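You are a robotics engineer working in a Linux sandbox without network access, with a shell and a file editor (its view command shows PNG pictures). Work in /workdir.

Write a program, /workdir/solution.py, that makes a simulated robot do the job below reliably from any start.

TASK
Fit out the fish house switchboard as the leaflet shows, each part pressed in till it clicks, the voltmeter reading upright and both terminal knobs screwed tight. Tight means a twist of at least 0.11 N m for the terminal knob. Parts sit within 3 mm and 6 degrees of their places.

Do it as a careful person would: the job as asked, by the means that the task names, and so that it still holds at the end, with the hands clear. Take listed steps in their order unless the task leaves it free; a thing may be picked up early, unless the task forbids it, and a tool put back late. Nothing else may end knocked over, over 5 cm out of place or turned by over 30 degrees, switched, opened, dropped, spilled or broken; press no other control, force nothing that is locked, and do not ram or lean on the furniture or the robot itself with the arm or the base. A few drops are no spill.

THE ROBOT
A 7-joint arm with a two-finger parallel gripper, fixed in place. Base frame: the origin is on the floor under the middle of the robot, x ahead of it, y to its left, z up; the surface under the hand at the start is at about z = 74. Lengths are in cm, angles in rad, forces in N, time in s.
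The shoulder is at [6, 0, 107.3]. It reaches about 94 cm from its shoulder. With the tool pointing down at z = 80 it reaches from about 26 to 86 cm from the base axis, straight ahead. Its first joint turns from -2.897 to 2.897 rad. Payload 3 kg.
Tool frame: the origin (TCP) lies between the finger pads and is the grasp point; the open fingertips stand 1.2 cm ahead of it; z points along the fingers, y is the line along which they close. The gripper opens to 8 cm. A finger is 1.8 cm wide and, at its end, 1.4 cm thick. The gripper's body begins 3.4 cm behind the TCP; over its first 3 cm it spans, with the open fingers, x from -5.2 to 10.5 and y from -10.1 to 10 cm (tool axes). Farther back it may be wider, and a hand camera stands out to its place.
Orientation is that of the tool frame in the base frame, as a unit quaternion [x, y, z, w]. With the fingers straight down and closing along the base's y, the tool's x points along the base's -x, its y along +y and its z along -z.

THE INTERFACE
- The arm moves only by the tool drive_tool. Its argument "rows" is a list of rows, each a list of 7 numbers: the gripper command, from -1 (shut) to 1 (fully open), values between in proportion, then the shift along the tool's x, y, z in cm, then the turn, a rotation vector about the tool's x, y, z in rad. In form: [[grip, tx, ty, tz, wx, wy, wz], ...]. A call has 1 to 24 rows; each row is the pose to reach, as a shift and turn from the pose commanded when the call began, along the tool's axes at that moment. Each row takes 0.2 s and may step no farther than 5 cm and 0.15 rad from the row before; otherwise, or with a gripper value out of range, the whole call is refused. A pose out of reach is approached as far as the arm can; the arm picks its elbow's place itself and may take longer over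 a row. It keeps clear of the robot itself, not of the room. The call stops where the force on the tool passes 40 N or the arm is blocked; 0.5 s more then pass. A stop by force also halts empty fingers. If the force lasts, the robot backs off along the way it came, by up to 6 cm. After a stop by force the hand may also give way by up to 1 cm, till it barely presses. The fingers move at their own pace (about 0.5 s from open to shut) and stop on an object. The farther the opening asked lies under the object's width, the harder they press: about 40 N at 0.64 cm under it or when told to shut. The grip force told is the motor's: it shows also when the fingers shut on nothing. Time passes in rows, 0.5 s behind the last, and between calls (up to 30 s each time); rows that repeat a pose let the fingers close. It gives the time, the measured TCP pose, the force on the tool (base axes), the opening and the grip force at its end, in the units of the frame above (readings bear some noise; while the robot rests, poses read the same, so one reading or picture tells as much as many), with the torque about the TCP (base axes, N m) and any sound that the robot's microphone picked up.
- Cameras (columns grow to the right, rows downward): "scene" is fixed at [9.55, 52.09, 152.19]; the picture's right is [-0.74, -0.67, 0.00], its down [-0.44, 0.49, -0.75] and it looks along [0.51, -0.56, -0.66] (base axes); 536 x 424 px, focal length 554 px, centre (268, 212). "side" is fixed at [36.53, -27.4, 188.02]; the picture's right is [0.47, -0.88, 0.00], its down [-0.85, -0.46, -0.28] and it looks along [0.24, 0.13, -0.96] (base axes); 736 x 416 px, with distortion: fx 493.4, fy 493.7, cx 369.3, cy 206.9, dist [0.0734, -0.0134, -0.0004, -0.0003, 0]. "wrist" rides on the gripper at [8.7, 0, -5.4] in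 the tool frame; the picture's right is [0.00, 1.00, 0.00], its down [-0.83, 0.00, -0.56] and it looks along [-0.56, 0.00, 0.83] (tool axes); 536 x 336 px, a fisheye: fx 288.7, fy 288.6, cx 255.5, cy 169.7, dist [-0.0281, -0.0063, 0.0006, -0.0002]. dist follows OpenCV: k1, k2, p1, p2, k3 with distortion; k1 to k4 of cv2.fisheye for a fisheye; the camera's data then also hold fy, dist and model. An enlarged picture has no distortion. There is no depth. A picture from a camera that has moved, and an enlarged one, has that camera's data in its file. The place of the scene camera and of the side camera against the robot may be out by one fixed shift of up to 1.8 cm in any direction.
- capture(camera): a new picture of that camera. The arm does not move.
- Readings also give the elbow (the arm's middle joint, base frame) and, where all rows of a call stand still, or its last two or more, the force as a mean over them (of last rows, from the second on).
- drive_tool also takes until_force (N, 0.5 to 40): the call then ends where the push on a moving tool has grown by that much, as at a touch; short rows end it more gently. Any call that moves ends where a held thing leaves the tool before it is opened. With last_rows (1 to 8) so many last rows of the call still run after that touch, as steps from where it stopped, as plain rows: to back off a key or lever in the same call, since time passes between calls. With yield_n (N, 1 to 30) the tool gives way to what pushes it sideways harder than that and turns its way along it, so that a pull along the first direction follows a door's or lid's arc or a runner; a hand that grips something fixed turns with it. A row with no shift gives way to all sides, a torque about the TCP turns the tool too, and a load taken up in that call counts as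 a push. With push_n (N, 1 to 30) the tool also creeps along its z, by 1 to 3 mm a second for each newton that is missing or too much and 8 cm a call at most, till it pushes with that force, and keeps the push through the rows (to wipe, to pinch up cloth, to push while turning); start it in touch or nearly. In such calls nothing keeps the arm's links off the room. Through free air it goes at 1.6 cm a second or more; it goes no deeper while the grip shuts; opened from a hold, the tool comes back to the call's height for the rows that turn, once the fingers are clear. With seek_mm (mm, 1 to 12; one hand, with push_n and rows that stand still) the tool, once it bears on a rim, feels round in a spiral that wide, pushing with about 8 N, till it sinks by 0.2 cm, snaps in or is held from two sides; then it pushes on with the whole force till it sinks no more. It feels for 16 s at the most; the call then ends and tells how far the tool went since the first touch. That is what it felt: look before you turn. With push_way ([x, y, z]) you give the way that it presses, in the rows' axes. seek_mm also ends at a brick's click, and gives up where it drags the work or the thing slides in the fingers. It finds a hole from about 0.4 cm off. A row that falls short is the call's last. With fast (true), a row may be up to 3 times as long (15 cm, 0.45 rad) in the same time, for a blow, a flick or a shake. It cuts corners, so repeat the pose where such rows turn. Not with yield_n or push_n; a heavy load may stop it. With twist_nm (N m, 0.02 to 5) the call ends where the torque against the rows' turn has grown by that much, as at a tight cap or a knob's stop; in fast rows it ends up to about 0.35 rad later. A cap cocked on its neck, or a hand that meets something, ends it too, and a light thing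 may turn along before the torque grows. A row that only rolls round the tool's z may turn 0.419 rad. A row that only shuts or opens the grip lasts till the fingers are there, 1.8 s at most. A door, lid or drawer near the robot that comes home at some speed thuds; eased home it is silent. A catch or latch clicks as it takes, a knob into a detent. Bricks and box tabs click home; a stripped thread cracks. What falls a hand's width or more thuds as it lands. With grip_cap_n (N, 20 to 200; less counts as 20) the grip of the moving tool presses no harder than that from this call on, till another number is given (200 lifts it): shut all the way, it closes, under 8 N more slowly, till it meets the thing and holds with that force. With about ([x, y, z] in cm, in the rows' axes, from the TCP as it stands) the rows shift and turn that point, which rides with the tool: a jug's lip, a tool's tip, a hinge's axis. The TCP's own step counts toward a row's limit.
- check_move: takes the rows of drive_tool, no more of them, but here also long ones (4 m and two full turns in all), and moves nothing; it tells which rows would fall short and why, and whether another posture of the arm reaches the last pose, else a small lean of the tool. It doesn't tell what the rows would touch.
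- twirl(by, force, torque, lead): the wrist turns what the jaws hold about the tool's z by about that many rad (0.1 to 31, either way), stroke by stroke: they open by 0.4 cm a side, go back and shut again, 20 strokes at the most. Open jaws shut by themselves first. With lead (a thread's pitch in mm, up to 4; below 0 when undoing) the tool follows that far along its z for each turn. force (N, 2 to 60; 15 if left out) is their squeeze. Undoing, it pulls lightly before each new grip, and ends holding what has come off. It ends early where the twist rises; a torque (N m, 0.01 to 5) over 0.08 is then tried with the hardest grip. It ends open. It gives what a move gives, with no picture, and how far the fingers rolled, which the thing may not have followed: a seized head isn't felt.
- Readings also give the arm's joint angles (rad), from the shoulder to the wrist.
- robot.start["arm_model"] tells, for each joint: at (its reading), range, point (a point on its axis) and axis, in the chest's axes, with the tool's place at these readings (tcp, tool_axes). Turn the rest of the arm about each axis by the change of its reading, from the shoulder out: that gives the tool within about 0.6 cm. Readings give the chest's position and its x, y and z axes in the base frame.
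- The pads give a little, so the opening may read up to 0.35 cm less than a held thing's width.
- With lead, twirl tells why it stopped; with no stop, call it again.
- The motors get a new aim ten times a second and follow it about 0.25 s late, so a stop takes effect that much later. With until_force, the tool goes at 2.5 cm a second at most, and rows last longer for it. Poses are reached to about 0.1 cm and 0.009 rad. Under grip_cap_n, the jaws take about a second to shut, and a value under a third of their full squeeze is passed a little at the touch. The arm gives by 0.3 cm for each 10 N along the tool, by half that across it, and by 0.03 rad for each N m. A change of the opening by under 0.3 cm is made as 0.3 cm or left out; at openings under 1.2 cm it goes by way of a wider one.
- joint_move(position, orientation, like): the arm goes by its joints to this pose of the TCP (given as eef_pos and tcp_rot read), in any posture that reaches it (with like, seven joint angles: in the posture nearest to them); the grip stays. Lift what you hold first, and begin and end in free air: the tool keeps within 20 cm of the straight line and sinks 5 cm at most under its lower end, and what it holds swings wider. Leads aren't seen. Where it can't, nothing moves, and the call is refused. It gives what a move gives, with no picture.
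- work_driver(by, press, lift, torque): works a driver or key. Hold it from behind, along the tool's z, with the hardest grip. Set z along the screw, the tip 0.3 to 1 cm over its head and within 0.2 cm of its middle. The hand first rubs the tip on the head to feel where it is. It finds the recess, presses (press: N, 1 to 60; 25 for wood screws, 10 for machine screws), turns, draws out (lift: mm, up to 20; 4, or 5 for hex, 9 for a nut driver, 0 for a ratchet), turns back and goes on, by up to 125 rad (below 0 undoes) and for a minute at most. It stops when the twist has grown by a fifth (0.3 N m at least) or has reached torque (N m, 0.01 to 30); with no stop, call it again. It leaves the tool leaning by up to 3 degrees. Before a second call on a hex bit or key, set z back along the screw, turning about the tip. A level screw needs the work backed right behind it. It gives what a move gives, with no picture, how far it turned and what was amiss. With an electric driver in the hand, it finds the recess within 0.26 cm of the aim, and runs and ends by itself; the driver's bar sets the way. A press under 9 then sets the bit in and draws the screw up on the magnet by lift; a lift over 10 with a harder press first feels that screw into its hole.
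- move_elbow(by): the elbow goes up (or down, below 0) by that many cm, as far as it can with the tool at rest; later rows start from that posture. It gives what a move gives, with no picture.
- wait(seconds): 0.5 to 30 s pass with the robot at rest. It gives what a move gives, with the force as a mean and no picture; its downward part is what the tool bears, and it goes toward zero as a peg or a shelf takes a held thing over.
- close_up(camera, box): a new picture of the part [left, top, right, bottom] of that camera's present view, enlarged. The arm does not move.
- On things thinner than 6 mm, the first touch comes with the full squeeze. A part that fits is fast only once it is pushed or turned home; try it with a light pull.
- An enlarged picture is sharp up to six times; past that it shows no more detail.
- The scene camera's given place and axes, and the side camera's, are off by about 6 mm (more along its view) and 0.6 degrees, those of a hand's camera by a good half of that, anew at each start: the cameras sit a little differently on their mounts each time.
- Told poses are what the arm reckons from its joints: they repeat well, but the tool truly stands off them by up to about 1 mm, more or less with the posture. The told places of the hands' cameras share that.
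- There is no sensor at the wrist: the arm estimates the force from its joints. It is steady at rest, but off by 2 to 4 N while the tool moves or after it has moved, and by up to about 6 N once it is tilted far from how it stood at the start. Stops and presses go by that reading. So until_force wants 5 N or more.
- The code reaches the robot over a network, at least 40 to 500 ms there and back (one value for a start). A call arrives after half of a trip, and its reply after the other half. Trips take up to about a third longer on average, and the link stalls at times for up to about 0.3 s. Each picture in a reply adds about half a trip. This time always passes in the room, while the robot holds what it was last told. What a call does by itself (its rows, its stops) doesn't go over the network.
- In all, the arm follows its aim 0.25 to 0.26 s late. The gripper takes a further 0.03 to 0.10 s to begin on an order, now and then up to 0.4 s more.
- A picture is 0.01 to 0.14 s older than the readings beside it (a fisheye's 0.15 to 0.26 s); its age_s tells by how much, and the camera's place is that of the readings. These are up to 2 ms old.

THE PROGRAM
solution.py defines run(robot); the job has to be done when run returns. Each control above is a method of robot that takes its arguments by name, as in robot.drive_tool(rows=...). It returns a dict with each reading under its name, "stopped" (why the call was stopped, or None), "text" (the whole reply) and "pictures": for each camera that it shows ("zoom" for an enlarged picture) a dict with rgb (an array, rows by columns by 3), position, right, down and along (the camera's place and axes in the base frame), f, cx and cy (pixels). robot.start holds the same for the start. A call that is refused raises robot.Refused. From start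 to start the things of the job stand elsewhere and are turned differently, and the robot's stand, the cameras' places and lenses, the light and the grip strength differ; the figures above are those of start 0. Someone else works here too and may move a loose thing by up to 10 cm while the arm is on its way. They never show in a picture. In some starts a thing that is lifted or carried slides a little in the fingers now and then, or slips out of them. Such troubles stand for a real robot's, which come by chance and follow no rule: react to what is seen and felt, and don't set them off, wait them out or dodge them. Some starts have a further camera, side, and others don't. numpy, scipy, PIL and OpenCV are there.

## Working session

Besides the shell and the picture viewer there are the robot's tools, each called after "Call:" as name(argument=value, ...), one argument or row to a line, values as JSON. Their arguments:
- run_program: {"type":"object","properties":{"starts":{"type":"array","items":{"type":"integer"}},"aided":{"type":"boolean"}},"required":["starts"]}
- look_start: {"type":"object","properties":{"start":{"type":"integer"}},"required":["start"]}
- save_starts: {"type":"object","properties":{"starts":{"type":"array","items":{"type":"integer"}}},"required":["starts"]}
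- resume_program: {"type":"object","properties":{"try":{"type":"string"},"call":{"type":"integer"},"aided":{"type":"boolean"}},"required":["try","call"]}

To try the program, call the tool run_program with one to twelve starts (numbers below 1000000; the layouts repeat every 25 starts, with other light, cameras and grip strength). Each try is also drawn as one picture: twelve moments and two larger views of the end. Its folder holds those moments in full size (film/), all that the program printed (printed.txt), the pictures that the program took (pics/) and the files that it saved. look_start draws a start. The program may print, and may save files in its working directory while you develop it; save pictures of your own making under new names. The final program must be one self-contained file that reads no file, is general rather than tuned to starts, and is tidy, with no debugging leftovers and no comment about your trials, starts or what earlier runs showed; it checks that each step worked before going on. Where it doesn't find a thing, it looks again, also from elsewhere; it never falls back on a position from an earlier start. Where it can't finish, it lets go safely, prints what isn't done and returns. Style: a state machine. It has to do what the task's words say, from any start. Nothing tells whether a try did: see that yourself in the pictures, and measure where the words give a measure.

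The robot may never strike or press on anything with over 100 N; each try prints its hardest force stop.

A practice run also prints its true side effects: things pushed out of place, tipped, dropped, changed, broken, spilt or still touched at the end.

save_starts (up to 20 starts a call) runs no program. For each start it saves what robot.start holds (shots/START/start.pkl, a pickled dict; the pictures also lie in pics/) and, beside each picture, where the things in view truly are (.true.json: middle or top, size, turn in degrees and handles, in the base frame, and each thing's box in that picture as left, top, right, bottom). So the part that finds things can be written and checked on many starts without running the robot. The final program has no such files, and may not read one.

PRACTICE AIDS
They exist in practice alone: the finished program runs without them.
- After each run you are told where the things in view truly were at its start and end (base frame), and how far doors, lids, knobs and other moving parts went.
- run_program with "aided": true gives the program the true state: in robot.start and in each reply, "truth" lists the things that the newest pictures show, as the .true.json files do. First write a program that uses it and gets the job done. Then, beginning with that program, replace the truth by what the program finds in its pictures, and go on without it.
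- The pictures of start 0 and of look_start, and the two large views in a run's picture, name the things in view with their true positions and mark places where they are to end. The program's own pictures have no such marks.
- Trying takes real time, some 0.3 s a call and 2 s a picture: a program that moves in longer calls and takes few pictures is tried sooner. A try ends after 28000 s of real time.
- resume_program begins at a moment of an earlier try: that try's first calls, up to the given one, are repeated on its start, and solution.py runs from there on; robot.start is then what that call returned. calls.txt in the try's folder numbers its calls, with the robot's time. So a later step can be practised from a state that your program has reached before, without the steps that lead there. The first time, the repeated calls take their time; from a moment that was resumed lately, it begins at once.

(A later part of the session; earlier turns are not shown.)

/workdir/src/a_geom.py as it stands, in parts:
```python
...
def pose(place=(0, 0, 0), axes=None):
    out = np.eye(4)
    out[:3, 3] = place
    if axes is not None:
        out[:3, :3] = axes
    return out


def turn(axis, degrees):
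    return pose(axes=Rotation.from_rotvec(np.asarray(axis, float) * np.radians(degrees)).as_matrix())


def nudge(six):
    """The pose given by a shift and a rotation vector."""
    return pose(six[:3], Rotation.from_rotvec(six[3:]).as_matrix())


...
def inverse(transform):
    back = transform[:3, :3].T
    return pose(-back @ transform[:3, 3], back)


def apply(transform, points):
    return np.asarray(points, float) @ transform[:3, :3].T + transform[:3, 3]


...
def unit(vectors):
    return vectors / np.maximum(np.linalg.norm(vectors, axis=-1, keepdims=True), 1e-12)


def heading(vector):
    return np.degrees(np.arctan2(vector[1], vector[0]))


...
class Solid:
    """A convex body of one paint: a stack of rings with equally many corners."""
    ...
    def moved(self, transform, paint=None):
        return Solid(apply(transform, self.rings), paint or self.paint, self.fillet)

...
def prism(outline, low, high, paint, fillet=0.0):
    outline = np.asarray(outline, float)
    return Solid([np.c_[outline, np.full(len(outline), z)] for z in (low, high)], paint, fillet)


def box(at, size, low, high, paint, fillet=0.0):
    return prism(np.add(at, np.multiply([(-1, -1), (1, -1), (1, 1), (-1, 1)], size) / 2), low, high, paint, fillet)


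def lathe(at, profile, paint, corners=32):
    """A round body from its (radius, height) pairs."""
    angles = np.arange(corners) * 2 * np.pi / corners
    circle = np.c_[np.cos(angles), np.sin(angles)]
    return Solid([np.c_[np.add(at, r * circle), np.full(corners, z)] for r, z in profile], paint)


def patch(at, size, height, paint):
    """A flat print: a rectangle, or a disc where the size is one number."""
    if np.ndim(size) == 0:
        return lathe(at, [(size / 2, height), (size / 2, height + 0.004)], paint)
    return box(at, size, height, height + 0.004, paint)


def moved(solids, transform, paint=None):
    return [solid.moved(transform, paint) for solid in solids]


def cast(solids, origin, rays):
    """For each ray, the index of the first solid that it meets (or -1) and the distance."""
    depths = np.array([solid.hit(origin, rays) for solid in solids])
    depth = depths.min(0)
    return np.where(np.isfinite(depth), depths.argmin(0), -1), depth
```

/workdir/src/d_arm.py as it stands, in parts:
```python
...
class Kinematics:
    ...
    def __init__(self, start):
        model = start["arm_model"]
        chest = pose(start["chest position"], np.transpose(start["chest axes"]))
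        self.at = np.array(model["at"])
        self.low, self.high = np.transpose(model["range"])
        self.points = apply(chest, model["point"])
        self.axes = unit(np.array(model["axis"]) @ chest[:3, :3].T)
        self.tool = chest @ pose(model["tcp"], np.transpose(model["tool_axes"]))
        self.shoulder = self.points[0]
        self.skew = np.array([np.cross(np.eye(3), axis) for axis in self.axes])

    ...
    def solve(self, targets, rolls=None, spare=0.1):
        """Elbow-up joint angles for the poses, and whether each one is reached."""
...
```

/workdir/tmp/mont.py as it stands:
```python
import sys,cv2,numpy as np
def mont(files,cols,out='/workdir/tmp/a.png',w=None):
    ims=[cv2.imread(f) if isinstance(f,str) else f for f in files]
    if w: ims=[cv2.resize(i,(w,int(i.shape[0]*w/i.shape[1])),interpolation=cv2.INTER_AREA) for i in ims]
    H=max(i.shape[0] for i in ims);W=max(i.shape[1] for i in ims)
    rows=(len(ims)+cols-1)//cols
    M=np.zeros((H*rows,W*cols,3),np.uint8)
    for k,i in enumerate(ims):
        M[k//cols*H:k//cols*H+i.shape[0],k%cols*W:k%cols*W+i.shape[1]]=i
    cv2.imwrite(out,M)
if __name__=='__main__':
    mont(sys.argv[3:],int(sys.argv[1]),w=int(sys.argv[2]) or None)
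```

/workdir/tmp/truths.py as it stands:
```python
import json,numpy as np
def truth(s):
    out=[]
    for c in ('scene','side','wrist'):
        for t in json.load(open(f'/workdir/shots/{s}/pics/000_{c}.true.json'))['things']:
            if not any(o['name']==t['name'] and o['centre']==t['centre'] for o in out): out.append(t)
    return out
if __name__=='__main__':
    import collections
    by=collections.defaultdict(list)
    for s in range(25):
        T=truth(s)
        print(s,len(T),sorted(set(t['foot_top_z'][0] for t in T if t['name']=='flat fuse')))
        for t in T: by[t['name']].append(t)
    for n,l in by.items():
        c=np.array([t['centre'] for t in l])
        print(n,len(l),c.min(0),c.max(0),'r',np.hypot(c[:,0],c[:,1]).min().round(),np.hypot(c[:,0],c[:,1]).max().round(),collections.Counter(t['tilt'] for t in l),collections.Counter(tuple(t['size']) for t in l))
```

View /workdir/tmp/a.png

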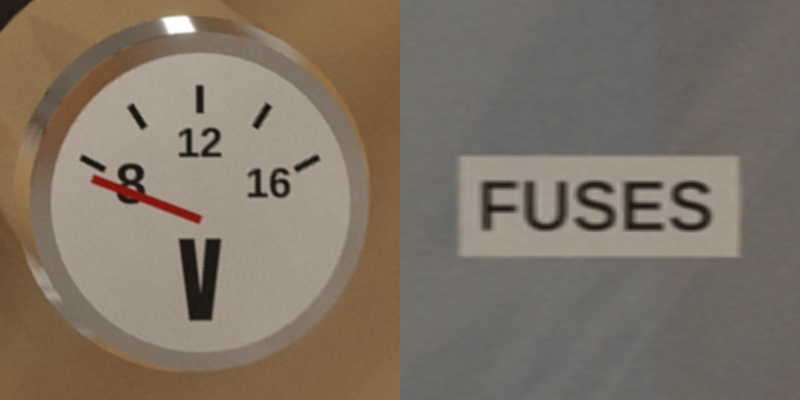

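```bash
cd /workdir; cat > src/b_models.py <<'E'
# ---------------------------------------------------------------- the things

# The board's frame lies in the middle of its top, x to the right and y up as its print reads.
BOARD_SIZE, BOARD_HEIGHT = (30.0, 19.0), 4.2
COLUMNS, ROUND_ROW, RELAY_ROW, ROCKER_ROW = (-11.5, -5.8, -0.1), 5.8, 0.0, -6.0
FUSE_BLOCK = (9.3, -3.0)
FUSE_SLOTS = [(FUSE_BLOCK[0] + dx, FUSE_BLOCK[1] + dy) for dy in (2.6, 0, -2.6) for dx in (-1.25, 1.25)]
FUSE_COLOURS = ("red", "yellow", "blue", "red", "yellow", "blue")
STUDS = {"red": (6.8, 6.2), "dark": (11.8, 6.2)}
RIM_HEIGHT, SOCKET_HEIGHT, STUD_FOOT, STUD_TOP = 0.2, 1.4, 0.8, 1.7
FOUR = [(a, b) for a in (-1, 1) for b in (-1, 1)]


def board_solids():
    solids = [box((0, 0), BOARD_SIZE, -BOARD_HEIGHT, 0, "grey")]
    solids += [box((side * 16.1, 0), (2.2, 3.0), -BOARD_HEIGHT, 0.7 - BOARD_HEIGHT, "any") for side in (-1, 1)]
    for at in [(x, ROUND_ROW) for x in COLUMNS] + [(COLUMNS[2], RELAY_ROW)]:
        solids.append(lathe(at, [(2.0, 0), (2.0, RIM_HEIGHT)], "dark"))
    solids += [box((x, ROCKER_ROW), (2.9, 3.9), 0, RIM_HEIGHT, "dark") for x in COLUMNS]
    for x in COLUMNS[:2]:
        solids.append(box((x, RELAY_ROW), (3.4, 3.4), 0, SOCKET_HEIGHT, "slate"))
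        solids += [patch((x + 0.8 * a, RELAY_ROW + 0.8 * b), (0.97, 0.38), SOCKET_HEIGHT, "recess") for a, b in FOUR]
    solids += [box(FUSE_BLOCK, (5.0, 7.8), 0, 0.38, "dark"), box(FUSE_BLOCK, (5.0, 7.8), 0.38, SOCKET_HEIGHT, "white")]
    for (x, y), colour in zip(FUSE_SLOTS, FUSE_COLOURS):
        solids.append(patch((x, y), (1.7, 0.33), SOCKET_HEIGHT, "recess"))
        solids.append(patch((x + np.sign(x - FUSE_BLOCK[0]) * 2.75, y), (1.6, 1.2), 0, colour + " print"))
    for colour, at in STUDS.items():
        solids.append(lathe(at, [(1.09, 0), (1.09, STUD_FOOT - 0.1), (0.99, STUD_FOOT)], colour))
        solids.append(patch(at, 1.2, STUD_FOOT, "brass"))
        solids.append(lathe(at, [(0.3, STUD_FOOT), (0.3, STUD_TOP)], "any", 12))
    return solids


BOARD = board_solids()

# The rack's frame lies in the middle of its top.
RACK_HEIGHT = 1.8
RACK_SLOTS = [(x, y) for y in (-1.8, 1.8) for x in (-4.2, 0, 4.2)]
RACK = ([box((0, 0), (12.8, 7.2), -RACK_HEIGHT, 0, "timber")]
        + [patch(at, (1.64, 0.17), 0, "slit") for at in RACK_SLOTS])

# The leaflet's frame lies in the middle of its foot, on the bench, y pointing away from its reader.
LEAFLET_SIZE, LEAFLET_LEAN = (42.0, 30.0), 28.0
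LEAFLET = [box((0, LEAFLET_SIZE[1] / 2), LEAFLET_SIZE, -0.3, 0, "paper").moved(turn(X, 90 - LEAFLET_LEAN))]
EASEL = Solid([[(x, 0, 0), (x, 15, 0), (x, 15, 28.2)] for x in (-21.0, 21.0)], "any")
BACK_WALL = box((0, 30), (400, 20), -5, 100, "any")
SHELF = box((0, 25), (400, 28), 33, 100, "any")


@dataclass(frozen=True, eq=False)
class Grip:
    """A way to hold a part: the line along which the jaws close, the spot and the width there."""
    axis: np.ndarray
    height: float
    width: float
    span: float


@dataclass(eq=False)
class Kind:
    """A sort of part. Its frame lies in the face that it is seated on, z pointing out of the board."""
    name: str
    family: str
    colour: str
    solids: list
    grips: list
    lying: list
    repeat: float
    points: np.ndarray = field(init=False)
    rests: list = field(init=False)

    def __post_init__(self):
        self.points = np.vstack([solid.points for solid in self.solids if not solid.is_print])
        self.middle = (self.points.min(0) + self.points.max(0)) / 2
        self.radius = np.linalg.norm(self.points - self.middle, axis=1).max()
        self.depth = -self.points[:, 2].min()
        self.top = self.points[:, 2].max()
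        self.is_round = self.family in ("round", "knob")
        self.rests = [self.settled(attitude) for attitude in [np.eye(4)] + self.lying]

    def settled(self, attitude):
        """The pose in which the part, turned like that, rests on z = 0 with its middle over the origin."""
        shift = -apply(attitude, self.middle)
        shift[2] = -apply(attitude, self.points)[:, 2].min()
        return pose(shift) @ attitude


def blade(at, width, length, thickness):
    half, tip = width / 2, 0.12
    outline = [(-half, 0), (-half, tip - length), (tip - half, -length),
               (half - tip, -length), (half, tip - length), (half, 0)]
    return prism(outline, -thickness / 2, thickness / 2, "metal").moved(pose((*at, 0)) @ turn(X, 90))


def all_round(height, width, span):
    return [Grip(turn(Z, angle)[:3, 0], height, width, span) for angle in range(0, 180, 15)]


UPSIDE_DOWN = turn(X, 180)


def fuse(colour):
    solids = [box((0, 0), (1.85, 0.46), 0, 1.02, colour, 0.04), box((0, 0), (1.9, 0.5), 1.02, 1.23, colour, 0.04)]
    solids += [blade((side * 0.465, 0), 0.52, 0.65, 0.065) for side in (-1, 1)]
    return Kind(colour + " fuse", "fuse", colour, solids, [Grip(X, 0.62, 1.88, 1.2), Grip(Y, 0.62, 0.48, 1.2)],
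                [turn(X, 89), turn(Y, 90), UPSIDE_DOWN], 180)


def relay():
    solids = [box((0, 0), (2.8, 2.8), 0, 2.5, "ivory", 0.12)]
    solids += [blade((0.8 * a, 0.8 * b), 0.63, 1.1, 0.08) for a, b in FOUR]
    solids += [patch((0, side * 1.05), (2.5, 0.2), 2.5, "ink") for side in (-1, 1)]
    return Kind("relay", "relay", "pale", solids, [Grip(X, 1.4, 2.8, 2.2), Grip(Y, 1.4, 2.8, 2.2)],
                [turn(Y, 90), turn(X, 90), UPSIDE_DOWN], 180)


def rocker(colour):
    solids = [box((0, 0), (2.02, 3.02), -2.0, 0, "dark", 0.12), box((0, 0), (2.5, 3.5), 0, 0.85, colour, 0.1)]
    for side in (-1, 1):
        wedge = [(0, 0.85), (side * 1.39, 0.85), (side * 1.39, 1.29), (0, 1.0)]
        solids.append(prism(wedge, -0.94, 0.94, colour).moved(turn(Z, 90) @ turn(X, 90)))
    return Kind(colour + " rocker", "rocker", colour, solids, [Grip(X, 0.42, 2.5, 0.85), Grip(Y, 0.42, 3.5, 0.85)],
                [turn(Y, 82.8), turn(X, 82.8), UPSIDE_DOWN], 180)


def round_part(name, colour, head_paint, face, repeat):
    solids = [lathe((0, 0), [(1.26, -2.6), (1.42, -2.44), (1.42, 0)], "dark"),
              lathe((0, 0), [(1.8, 0), (1.8, 0.88), (1.68, 1.0)], head_paint)] + face
    lying = [turn(Y, 81.1)] + ([UPSIDE_DOWN] if name != "lamp" else [])
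    return Kind(name, "round", colour, solids, all_round(0.45, 3.6, 0.9), lying, repeat)


def dial():
    pivot = pose((0, -0.19, 0))
    marks = [patch((0, 0), 3.0, 1.0, "white"),
             prism([(-0.11, -1.18), (0.11, -1.18), (0.21, -0.37), (-0.21, -0.37)], 1.004, 1.008, "ink")]
    marks += [patch((0, 1.22), (0.08, 0.27), 1.004, "ink").moved(pivot @ turn(Z, a)) for a in (-61, -30, 0, 30, 61)]
    return marks + [patch((0, 0.58), (0.09, 1.16), 1.008, "red print").moved(pivot @ turn(Z, 69))]


def knob(colour):
    solids = [lathe((0, 0), [(1.0, 0), (1.0, 1.58), (0.81, 1.79)], colour), patch((0, 0), 1.0, -0.004, "brass")]
    solids[1] = solids[1].moved(pose((0, 0, -0.004)) @ UPSIDE_DOWN)
    name = "red knob" if colour == "red" else "black knob"
    return Kind(name, "knob", colour, solids, all_round(0.85, 2.0, 1.4), [turn(Y, 90), UPSIDE_DOWN], 0)


FUSES = {colour: fuse(colour) for colour in ("red", "yellow", "blue")}
ROCKERS = {colour: rocker(colour) for colour in ("green", "blue", "red")}
KNOBS = {colour: knob(colour) for colour in STUDS}
RELAY = relay()
COVER = Kind("fuse cover", "cover", "pale",
             [box((0, 0), (5.66, 8.46), 0, 2.4, "clear", 0.05), patch((0, 0), (2.8, 1.0), 2.4, "white")],
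             [Grip(X, 1.5, 5.66, 1.8)], [turn(Y, 90), turn(X, 90)], 180)
VOLTMETER = round_part("voltmeter", "pale", "chrome", dial(), 360)
CHARGER = round_part("USB charger", "blue", "blue",
                     [patch((0, side * 0.45), (1.27, 0.48), 1.0, "ink") for side in (-1, 1)], 180)
OUTLET = round_part("power outlet", "dark", "dark",
                    [patch((0, 0), 2.39, 1.0, "metal"), patch((0, 0), 2.08, 1.004, "dark"),
                     patch((0, 0), 0.5, 1.008, "brass")], 0)
LAMP = round_part("lamp", "orange", "orange",
                  [lathe((0, 0), [(1.5 * np.cos(a), 1.0 + 1.12 * np.sin(a)) for a in np.radians([0, 20, 40, 60, 78])],
                         "orange", 24)], 0)

# The leaflet's steps in their order: each part with its place on the board.
STEPS = ([(FUSES[colour], pose((*at, SOCKET_HEIGHT))) for at, colour in zip(FUSE_SLOTS, FUSE_COLOURS)]
         + [(COVER, pose((*FUSE_BLOCK, 0.4)))]
         + [(KNOBS[colour], pose((*at, STUD_FOOT))) for colour, at in STUDS.items()]
         + [(kind, pose((x, ROUND_ROW, RIM_HEIGHT))) for kind, x in zip((VOLTMETER, CHARGER, OUTLET), COLUMNS)]
         + [(LAMP, pose((COLUMNS[2], RELAY_ROW, RIM_HEIGHT)))]
         + [(RELAY, pose((x, RELAY_ROW, SOCKET_HEIGHT))) for x in COLUMNS[:2]]
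         + [(kind, pose((x, ROCKER_ROW, RIM_HEIGHT))) for kind, x in zip(ROCKERS.values(), COLUMNS)])
KINDS = list(dict.fromkeys(kind for kind, _ in STEPS))

# The hand, in the tool's frame.
FULL_OPENING, TIP, PAD_HALF = 8.0, 1.2, 0.9
CAMERA_MOUNT = pose((8.66, 0, -5.32)) @ turn(Y, -34.16) @ turn(Z, 90)
HAND_BODY = [box((0, 0), (4.0, 20.2), -6.5, -3.4, "any"), box((0, 0), (6.2, 20.4), -12.0, -6.5, "any"),
             box((-4.0, 0), (2.5, 3.6), -9.8, -5.6, "any"),
             box((0, 0), (3.1, 3.1), -2.6, 0.05, "any").moved(CAMERA_MOUNT),
             box((0, 0), (8.0, 1.8), -0.8, 0.8, "any").moved(pose((5.8, 0, -9.0)) @ turn(Y, -30))]


def fingers(opening, grown=0.0):
    solids = []
    for side in (-1, 1):
        for inner, outer, half, back, front in ((0, 1.45, PAD_HALF, -0.9, TIP), (0.7, 2.7, 1.05, -3.4, -0.9)):
            solids.append(box((0, side * (opening + inner + outer) / 2), np.add((2 * half, outer - inner), 2 * grown),
                              back - grown, front + grown, "any"))
    return solids


E
cat > src/c_vision.py <<'E'
# ---------------------------------------------------------------- colours

WOOD = np.array([170.0, 128.0, 84.0])

# Clusters of colour, once the bench is balanced to WOOD: the middle and the spread of
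# log(red / green), log(green / blue) and log(green).
CLUSTERS = [
    ("wood", (0.27, 0.39, 4.85), (0.05, 0.06, 0.35)),
    ("wood", (0.33, 0.42, 4.30), (0.07, 0.09, 0.40)),
    ("red", (1.25, 0.05, 3.80), (0.35, 0.12, 0.50)),
    ("orange", (0.68, 1.10, 4.60), (0.14, 0.35, 0.45)),
    ("yellow", (0.20, 1.05, 5.00), (0.08, 0.28, 0.40)),
    ("green", (-0.70, 0.60, 4.50), (0.30, 0.25, 0.60)),
    ("blue", (-0.50, -0.55, 4.50), (0.22, 0.20, 0.55)),
    ("dark", (0.07, 0.04, 3.60), (0.10, 0.10, 0.45)),
    ("pale", (0.05, 0.03, 5.00), (0.07, 0.08, 0.42)),
]
TONES = list(dict.fromkeys(name for name, _, _ in CLUSTERS))

# How well each tone speaks for a paint, from -1 (also for all that are left out) to 1.
SHOWS = {
    "red": {"red": 1, "dark": -0.3, "orange": -0.3},
    "orange": {"orange": 1, "red": 0, "wood": -0.6},
    "yellow": {"yellow": 1, "wood": -0.6},
    "green": {"green": 1, "dark": -0.2},
    "blue": {"blue": 1, "dark": -0.3},
    "dark": {"dark": 1, "pale": -0.2, "wood": -0.7},
    "ink": {"dark": 1, "pale": -0.5, "wood": -0.2},
    "slit": {"dark": 1, "wood": 0},
    "recess": {"dark": 1, "pale": 0, "blue": 0},
    "grey": {"pale": 1, "dark": 0.2},
    "white": {"pale": 1, "dark": -0.5, "wood": -0.6},
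    "clear": {"pale": 1, "dark": 0, "wood": -0.6},
    "ivory": {"pale": 1, "wood": -0.15},
    "slate": {"blue": 1, "pale": 0, "dark": 0},
    "metal": {"pale": 1, "dark": 0.2, "wood": -0.1},
    "chrome": {"pale": 0.3, "dark": 0.2, "wood": 0, "orange": 0},
    "brass": {"yellow": 1, "orange": 1, "wood": 0.3, "pale": 0},
    "timber": {"wood": 0},
    "paper": {tone: 0.3 for tone in TONES} | {"pale": 1, "wood": -1},
    "any": {tone: 0 for tone in TONES},
}
SHOWS |= {colour + " print": {colour: 1, "pale": 0, "dark": 0, "wood": 0} for colour in ("red", "yellow", "blue")}
EVIDENCE = {paint: np.array([tones.get(tone, -1) for tone in TONES], np.float32) for paint, tones in SHOWS.items()}


def tones_of(rgb):
    """Each tone's share of every pixel."""
    logs = np.log(rgb + 8.0, dtype=np.float32)
    traits = np.stack([logs[..., 0] - logs[..., 1], logs[..., 1] - logs[..., 2], logs[..., 1]], -1)
    shares = np.zeros((*rgb.shape[:-1], len(TONES)), np.float32)
    for tone, middle, spread in CLUSTERS:
        off = (((traits - np.float32(middle)) / np.float32(spread)) ** 2).sum(-1)
        shares[..., TONES.index(tone)] += (1 + off / 12) ** -7.5 / np.prod(spread)
    return shares / (shares.sum(-1, keepdims=True) + 1e-30)


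def bench_balance(rgb):
    """The gains that bring the bench in this picture to WOOD."""
    pixels = rgb.reshape(-1, 3)[::7].astype(float) + 1
    warm = pixels[(pixels[:, 0] > 1.35 * pixels[:, 2]) & (pixels[:, 1] > 50)]
    return WOOD / np.median(warm if len(warm) > 100 else pixels, 0)


# ---------------------------------------------------------------- pictures

@dataclass
class Lens:
    """What is learnt about the wrist camera: how it truly sits on its mount, and its colour gains."""
    seating: np.ndarray = field(default_factory=lambda: np.eye(4))
    gains: np.ndarray = field(default_factory=lambda: np.ones(3))


class View:
    """An enlarged wrist picture with its camera."""

    def __init__(self, picture, lens, opening):
        self.raw, self.lens, self.opening = picture["rgb"], lens, opening
        self.f, self.centre = picture["f"], np.array([picture["cx"], picture["cy"]]) - 0.5
        axes = Rotation.from_matrix(np.c_[picture["right"], picture["down"], picture["along"]]).as_matrix()
        self.told = pose(picture["position"], axes)
        self.tool = self.told @ inverse(CAMERA_MOUNT)
        self.shape = self.raw.shape[:2]

    @property
    def camera(self):
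        return self.told @ self.lens.seating

    @property
    def eye(self):
        return self.camera[:3, 3]

    def colours(self, blur=0.7):
        return cv2.GaussianBlur(self.raw.astype(np.float32) * np.float32(self.lens.gains), (0, 0), blur)

    def pixels_of(self, seen):
        """Pixels of points that are given in the camera's frame."""
        return seen[..., :2] / np.maximum(seen[..., 2:], 0.5) * self.f + self.centre

    def project(self, points):
        return self.pixels_of(apply(inverse(self.camera), points))

    def on_level(self, pixels, height):
        rays = np.c_[(np.atleast_2d(pixels) - self.centre) / self.f, np.ones(len(np.atleast_2d(pixels)))]
        rays = rays @ self.camera[:3, :3].T
        return self.eye + rays * ((height - self.eye[2]) / np.minimum(rays[:, 2], -1e-3))[:, None]

    def hand(self, grown=0.1):
        return moved(fingers(self.opening, grown), self.tool)

    def shadow_of(self, solids):
        """The pixels that the solids cover."""
        mask = np.zeros(self.shape, np.uint8)
        for solid in solids:
            fill(mask, self.project(solid.points), 1)
        return mask > 0

    def open_pixels(self, hidden_by=()):
        """The pixels that show neither the hand nor the given solids."""
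        mask = ~self.shadow_of(self.hand(0.4) + list(hidden_by))
        mask[max(0, int(self.centre[1] + 0.68 * self.f)):] = False
        return mask

    def flatten(self, middle, half, step, hidden_by=()):
        """The tones as they lie on the level plane round a point: rows run along y, columns along x."""
        offsets = (np.arange(2 * int(half / step) + 1) - int(half / step)) * step
        points = middle + np.stack([*np.meshgrid(offsets, offsets), np.zeros((len(offsets),) * 2)], -1)
        where = self.project(points).astype(np.float32)
        blur = max(0.5, 0.35 * step * self.f / np.linalg.norm(middle - self.eye))
        rgb = cv2.remap(self.colours(blur), where, None, cv2.INTER_LINEAR)
        seen = cv2.remap(self.open_pixels(hidden_by).astype(np.uint8), where, None, cv2.INTER_NEAREST)
        return tones_of(rgb) * seen[..., None]


def fill(canvas, pixels, value):
    corners = cv2.convexHull(np.round(np.clip(pixels, -2e4, 2e4) * 8).astype(np.int32))
    cv2.fillConvexPoly(canvas, corners, value, shift=3)


def back_to_front(solids, eye):
    """The order in which to paint solids that are stacked along their frame's z."""
    order = sorted(range(len(solids)), key=lambda i: -abs(solids[i].middle[2] - eye[2]))
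    return [i for i in order if not solids[i].is_print or solids[i].normals[-1] @ eye > solids[i].offsets[-1]]


# ---------------------------------------------------------------- rough search

@dataclass
class Match:
    score: float
    share: float
    pose: np.ndarray


def search(view, solids, attitudes, middle, reach, step, tones=None, hidden_by=()):
    """Slides each attitude of a shape over the level plane round a point.

    An attitude is the shape's pose with that point's x and y taken as zero. Returns the best match
    of each, scored by the area that speaks for it and by that area's share of the whole.
    """
    corners = np.vstack([solid.points for solid in solids])
    starts = np.cumsum([0] + [len(solid.points) for solid in solids])
    under = pose((middle[0], middle[1], 0))
    flat = []
    for attitude in attitudes:
        rays = apply(under @ attitude, corners) - view.eye
        flat.append((view.eye + rays * ((middle[2] - view.eye[2]) / rays[:, 2:]) - middle)[:, :2] / step)
    size, slide = int(np.abs(flat).max()) + 1, int(reach / step)
    if tones is None:
        tones = view.flatten(middle, (size + slide + 0.5) * step, step, hidden_by)
    crop = max(0, len(tones) // 2 - size - slide)
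    tones = tones[crop:len(tones) - crop, crop:len(tones) - crop]
    paints = list(dict.fromkeys(solid.paint for solid in solids))
    evidence = [np.ascontiguousarray(tones @ EVIDENCE[paint]) for paint in paints]
    matches = []
    for attitude, pixels in zip(attitudes, flat):
        stencil = np.zeros((2 * size + 1,) * 2, np.uint8)
        for i in back_to_front(solids, apply(inverse(under @ attitude), view.eye)):
            fill(stencil, pixels[starts[i]:starts[i + 1]] + size, paints.index(solids[i].paint) + 1)
        scores, whole = 0, 1e-6
        for k, paint in enumerate(paints):
            mask = (stencil == k + 1).astype(np.float32)
            scores = scores + cv2.matchTemplate(evidence[k], mask, cv2.TM_CCORR)
            whole += mask.sum() * EVIDENCE[paint].max()
        _, best, _, where = cv2.minMaxLoc(scores)
        shift = (np.array(where) - len(scores) // 2) * step
        matches.append(Match(best * step ** 2, best / whole, pose((*shift, 0)) @ under @ attitude))
    return matches


def best_of(matches):
    return max(matches, key=lambda match: match.score)


# ---------------------------------------------------------------- fine fit to edges

def outline(solids, eye, spacing, blockers=()):
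    """Points on the edges that show from the eye, with outward normals and the paint inside them."""
    points, normals, owners = [], [], []
    for k, solid in enumerate(solids):
        facing = solid.normals @ eye > solid.offsets
        edges = solid.edges
        edges = edges[:len(edges) * facing[-1]] if solid.is_print else edges[facing[edges[:, 2]] != facing[edges[:, 3]]]
        first, run = solid.points[edges[:, 0]], solid.points[edges[:, 1]] - solid.points[edges[:, 0]]
        lengths = np.linalg.norm(run, axis=1)
        if lengths.sum() < spacing:
            continue
        marks = np.arange(spacing / 2, lengths.sum(), spacing)
        edge = np.searchsorted(np.cumsum(lengths), marks)
        left = np.cumsum(lengths)[edge] - marks
        keep = np.minimum(left, lengths[edge] - left) >= solid.fillet
        edge, left = edge[keep], left[keep]
        out = unit(np.cross(run[edge], first[edge] - eye))
        out *= np.sign(((first[edge] - solid.middle) * out).sum(1))[:, None]
        corner = sum(np.abs((out * solid.normals[edges[edge, side]]).sum(1)) for side in (2, 3)) - 1
        points.append(first[edge] + run[edge] * (1 - left / lengths[edge])[:, None])
        normals.append(np.c_[out, solid.fillet * corner])
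        owners.append(np.full(len(edge), k))
    if not points:
        return np.zeros((0, 3)), np.zeros((0, 3)), np.zeros(0, str)
    points, normals, owners = np.vstack(points), np.vstack(normals), np.concatenate(owners)
    normals, rounding = normals[:, :3], normals[:, 3:]
    everything = list(solids) + list(blockers)
    paints = np.array([solid.paint for solid in solids] + ["any"] * len(blockers) + ["nothing"])
    inside, _ = cast(everything, eye, unit(points - 0.015 * normals - eye))
    outside, behind = cast(everything, eye, unit(points + 0.04 * normals - eye))
    covered = (paints[outside] == "any") & (behind < np.linalg.norm(points - eye, axis=1) + 0.5)
    keep = (inside == owners) & (paints[outside] != paints[owners]) & (paints[owners] != "any") & ~covered
    return (points - normals * rounding)[keep], normals[keep], paints[owners[keep]]


def find_edges(colours, pixels, normals, paints, reach):
    """For each point, how far along its normal the likeliest edge lies, and how clear it is (0 to 1)."""
    steps = np.arange(-reach - 3, reach + 3.5)
    line = pixels[:, None] + steps[None, :, None] * normals[:, None]
    aside = normals[:, None, ::-1] * (-1.5, 1.5)
    profile = sum(cv2.remap(colours, (line + k * aside).astype(np.float32), None, cv2.INTER_LINEAR,
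                            borderMode=cv2.BORDER_REPLICATE) for k in (-1, 0, 1)) / 3
    root = np.sqrt(profile + 20)
    slope = np.linalg.norm(root[:, 2:] - root[:, :-2], axis=2) / root[:, 1:-1].mean(2)
    fits = (tones_of(profile) * np.array([EVIDENCE[paint] for paint in paints])[:, None]).sum(2)
    drop = np.clip(fits[:, :-6] - fits[:, 6:], -0.2, 1)
    before, here, after = slope[:, 1:-3], slope[:, 2:-2], slope[:, 3:-1]
    steps = steps[3:-3]
    merit = np.minimum(here, 0.5) * (0.3 + drop) * np.exp(-0.5 * (steps / reach) ** 2)
    merit *= (here >= before) & (here >= after)
    rows, k = np.arange(len(pixels)), merit.argmax(1)
    a, b, c = before[rows, k], here[rows, k], after[rows, k]
    offsets = steps[k] + np.clip(0.5 * (a - c) / np.minimum(a - 2 * b + c, -1e-6), -0.5, 0.5)
    return offsets, np.clip((b - 0.015) / 0.06, 0, 1) * (merit[rows, k] > 0)


@dataclass
class Fit:
    values: np.ndarray
    support: float
    length: float
    doubt: np.ndarray


def align(solids, views, place, spread, reach, spacing=0.1, blockers=lambda view: ()):
    """Lays a shape's edges on those of the pictures.

    place(values, view) gives the shape's pose in a view's camera; the values start at zero and are
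    expected to stay within their spread. The fit tells what share of the outline found an edge, how
    long that outline is and how uncertain each value remains.
    """
    spread = np.asarray(spread, float)
    values = np.zeros(len(spread))
    pictures = [view.colours() for view in views]
    in_front = [moved(view.hand() + list(blockers(view)), inverse(view.camera)) for view in views]
    support, length, doubt = 0.0, 0.0, spread
    for stage in np.geomspace(reach, 0.04, 3 + int(np.log2(reach / 0.04))):
        slopes, misses, weights, grains = [], [], [], []
        for view, colours, front in zip(views, pictures, in_front):
            seen = place(values, view)
            points, normals, paints = outline(solids, inverse(seen)[:3, 3], spacing, moved(front, inverse(seen)))
            ahead = apply(seen, points)
            pixels = view.pixels_of(ahead)
            shown = ((pixels > 3) & (pixels < np.array(view.shape[::-1]) - 4)).all(1) & (ahead[:, 2] > 2)
            shown &= ahead[:, 1] < 0.7 * ahead[:, 2]
            if shown.sum() < 3:
                continue
            points, normals, paints, pixels = points[shown], normals[shown], paints[shown], pixels[shown]
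            normals = unit(view.pixels_of(apply(seen, points + 0.01 * normals)) - pixels)
            grain = np.median(ahead[shown, 2]) / view.f
            offsets, clearness = find_edges(colours, pixels, normals, paints, max(2, round(stage / grain)))
            shifts = [view.pixels_of(apply(place(values + 1e-5 * one, view), points)) - pixels
                      for one in np.eye(len(values))]
            slopes.append((np.array(shifts) * normals).sum(2).T * grain / 1e-5)
            misses.append(offsets * grain)
            weights.append(clearness)
            grains.append(np.full(len(offsets), max(0.6 * grain, 0.012)))
        if not slopes:
            return Fit(values, 0.0, 0.0, spread)
        slopes, misses, weights, grains = (np.concatenate(part) for part in (slopes, misses, weights, grains))
        change = np.zeros(len(values))
        for _ in range(6):
            trust = weights * spacing / (2 * grains) ** 2
            trust = trust / (1 + ((misses - slopes @ change) / np.maximum(grains, stage / 3)) ** 2)
            normal = slopes.T @ (slopes * trust[:, None]) + np.diag(spread ** -2)
            change = np.linalg.solve(normal, slopes.T @ (trust * misses) - values / spread ** 2)
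        values = values + change
        support = np.mean(weights * (np.abs(misses - slopes @ change) < 2.5 * grains))
        length, doubt = len(misses) * spacing, np.sqrt(np.diag(np.linalg.inv(normal)))
    return Fit(values, support, length, doubt)


def about(guess, middle, values):
    """The guess, shifted and turned about a point of it along the base's axes."""
    pivot = pose(apply(guess, middle))
    return pivot @ nudge(values) @ inverse(pivot) @ guess


def refine(solids, views, guess, spread, reach, middle=(0, 0, 0), **options):
    """The pose near the guess that fits the pictures best, and the fit."""
    fit = align(solids, views, lambda values, view: inverse(view.camera) @ about(guess, middle, values),
                spread, reach, **options)
    return about(guess, middle, fit.values), fit


def on_a_level(shift, degrees, height=0.03):
    """The spread of a pose that is free only to slide and turn on what it rests on."""
    return [shift, shift, height, 0.002, 0.002, np.radians(degrees)]


E
cat > tmp/lib.py <<'E'
import pickle,sys,glob,time,json
sys.path.insert(0,'/workdir/tmp')
from mont import mont
from truths import truth
for f in sorted(glob.glob('/workdir/src/*.py')): exec(compile(open(f).read(),f,'exec'))
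np.set_printoptions(precision=2,suppress=True,linewidth=200)
PAL={'wood':(90,130,170),'red':(0,0,255),'orange':(0,128,255),'yellow':(0,255,255),'green':(0,200,0),'blue':(255,0,0),'dark':(0,0,0),'pale':(255,255,255)}
def toneimg(t): return (t@np.array([PAL[k] for k in TONES])).astype(np.uint8)
def draw(view,solids,T,im=None,col=(0,255,0),sp=0.1):
    im=view.raw[:,:,::-1].copy() if im is None else im
    P,_,_=outline(solids,apply(inverse(T),view.eye),sp)
    for q in view.project(apply(T,P)):
        if np.abs(q).max()<2000: cv2.circle(im,tuple((q*16).astype(int)),8,col,-1,cv2.LINE_AA,4)
    return im
E
cat > tmp/t1.py <<'E'
exec(open('/workdir/tmp/lib.py').read())
ims=[];out={}
for s in range(25):
    d=pickle.load(open(f'shots/{s}/start.pkl','rb')); best=None
    for c in('scene','side'):
        p=dict(d['pictures'][c])
        if 'dist' in p:
            K=np.array([[p['f'],0,p['cx']],[0,p['f'],p['cy']],[0,0,1]]); p['rgb']=cv2.undistort(p['rgb'],K,p['dist'])
        L=Lens(); v=View(p,L,8); v.open_pixels=lambda h=():np.ones(v.shape,bool); v.hand=lambda g=0:[]
        q=v.project(np.array([[55,0,74.]]))[0].astype(int); L.gains=bench_balance(p['rgb'][max(0,q[1]-100):q[1]+100,max(0,q[0]-150):q[0]+150])
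        t=time.time()
        m=best_of(search(v,BOARD,[pose((0,0,78.2))@turn(Z,a) for a in range(-140,-40,5)],np.array([64,0,78.2]),35,0.4))
        T,f=refine(BOARD,[v],m.pose,on_a_level(1,5),0.8,spacing=0.4)
        if best is None or f.support>best[0]:
            mid=apply(T,(0,22,-4.2)); yaw=heading(T[:3,0])
            lf=best_of(search(v,LEAFLET,[pose((0,0,74))@turn(Z,yaw+a) for a in range(-10,11,2)],mid,14,0.5))
            TL,fl=refine(LEAFLET,[v],lf.pose,on_a_level(1,5),1,spacing=0.5)
            best=(f.support,m.share,T,TL,fl.support,v,c)
    _,sh,T,TL,fs,v,c=best; out[s]=T
    rel=inverse(T)@TL
    P=apply(inverse(T),[t['centre'] for t in truth(s)])
    print(s,c,round(sh,2),round(best[0],2),T[:2,3],round(heading(T[:3,0]),1),'leaf',rel[:2,3],round(heading(rel[:3,0]),1),round(fs,2),'parts',P.min(0)[:2].round(),P.max(0)[:2].round(),v.lens.gains)
    if s%4==0: ims+=[cv2.resize(draw(v,LEAFLET,TL,draw(v,BOARD,T,sp=.5),sp=.5),(536,400)),cv2.resize(toneimg(tones_of(v.colours())),(536,400))]
mont(ims[:12],4,w=400); pickle.dump(out,open('tmp/boards.pkl','wb'))
E
time python3 tmp/t1.py
```

```text
0 side 0.7 0.93 [ 63.34 -11.14] -89.9 leaf [ 3.97 21.53] -0.4 0.85 parts [-37. -26.] [23. 25.] [1.01 0.93 0.88]
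1 side 0.72 0.95 [66.17  7.67] -89.8 leaf [ 0.91 35.79] -10.4 0.24 parts [-40. -31.] [43. 14.] [1.09 0.99 0.95]
2 side 0.71 0.9 [70.28 17.05] -89.6 leaf [-9.47 28.72] 8.6 0.43 parts [-43. -23.] [39. 15.] [0.98 1.07 1.12]
3 side 0.7 0.95 [63.76 14.  ] -90.0 leaf [ 4.78 21.78] -6.3 0.46 parts [-39. -28.] [38. 21.] [1.03 1.01 0.95]
4 scene 0.56 0.88 [ 61.72 -29.16] -135.2 leaf [-4.49 18.86] -6.6 0.93 parts [-40. -22.] [43. 11.] [0.99 1.02 0.94]
5 scene 0.66 0.9 [62.12 17.8 ] -90.0 leaf [-9.54 31.93] 9.9 0.44 parts [-40. -23.] [43. 27.] [1.21 1.16 1.18]
6 scene 0.73 0.92 [65.26  6.58] -89.7 leaf [-0.95 31.04] -10.0 0.38 parts [-40. -25.] [39. 17.] [1.16 1.13 1.12]
7 side 0.73 0.87 [64.61 -3.31] -89.8 leaf [-9.72 14.61] -6.1 1.0 parts [-48. -28.] [42. 11.] [1.1  1.09 1.08]
8 scene 0.67 0.92 [63.91  9.62] -90.0 leaf [ 0.92 34.41] 9.3 0.33 parts [-39. -29.] [36. 24.] [1.   0.93 0.95]
9 side 0.7 0.93 [ 63.56 -13.28] -90.1 leaf [ 0.38 21.02] 1.3 1.0 parts [-37. -24.] [40. 17.] [1.   0.97 0.94]
10 side 0.69 0.92 [ 64.48 -12.52] -89.7 leaf [ 2.75 22.62] -1.2 1.0 parts [-47. -26.] [41. 30.] [0.91 0.9  0.89]
11 side 0.71 0.83 [64.17 -0.62] -89.9 leaf [-6.34 18.91] -0.9 0.95 parts [-42. -23.] [35. 23.] [1.01 0.98 0.99]
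12 scene 0.77 0.94 [64.46 -2.95] -89.6 leaf [ 5.51 19.15] -0.7 0.88 parts [-44. -27.] [39. 26.] [1.08 1.02 1.  ]
13 scene 0.72 0.96 [68.25 15.8 ] -89.4 leaf [-0.35 21.1 ] -2.1 0.8 parts [-42. -24.] [37. 12.] [1.05 1.09 1.18]
14 side 0.75 0.89 [65.28 14.19] -90.2 leaf [ 3.07 18.73] 0.3 1.0 parts [-38. -29.] [42. 13.] [1.19 1.24 1.24]
15 scene 0.68 0.95 [68.32 21.91] -89.7 leaf [-6.79 21.29] -4.8 1.0 parts [-45. -26.] [36. 21.] [1.11 1.05 0.99]
16 side 0.69 0.8 [62.36 -2.33] -89.6 leaf [ 0.78 20.  ] 2.7 0.53 parts [-41. -25.] [36. 24.] [0.98 0.9  0.86]
17 side 0.71 0.89 [ 64.65 -11.3 ] -89.9 leaf [ 0.76 21.31] 1.8 0.92 parts [-44. -34.] [40. 18.] [1.03 0.96 0.91]
18 side 0.71 0.95 [65.7  -2.06] -89.9 leaf [ 3.74 20.98] 0.1 0.89 parts [-36. -26.] [42. 18.] [0.97 0.93 0.91]
19 side 0.73 0.93 [70.45 27.26] -89.2 leaf [ 5.62 23.11] 0.8 0.81 parts [-40. -30.] [39. 15.] [1.08 1.06 1.06]
20 scene 0.62 0.92 [69.85 23.72] -89.8 leaf [ 2.91 18.04] 1.5 0.47 parts [-42. -26.] [45. 14.] [1.03 1.02 1.04]
21 scene 0.64 0.54 [98.93  8.05] -106.6 leaf [-9.36  5.17] -9.3 0.37 parts [-31. -61.] [48. -9.] [1.06 1.03 1.01]
22 side 0.66 0.92 [65.1   8.21] -90.0 leaf [ 3.94 29.89] -8.4 0.47 parts [-33. -30.] [39. 20.] [1.2  1.25 1.35]
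23 side 0.61 0.16 [52.03 25.68] -89.0 leaf [-14.6    8.01] 10.6 0.27 parts [ 33. -18.] [104.  36.] [1.02 0.99 0.95]
24 side 0.69 0.88 [66.47 12.9 ] -90.0 leaf [ 1.67 21.38] -2.7 0.88 parts [-38. -19.] [43. 19.] [0.9  0.87 0.87]
real	0m27.106s
user	0m26.579s
sys	0m0.481s
```

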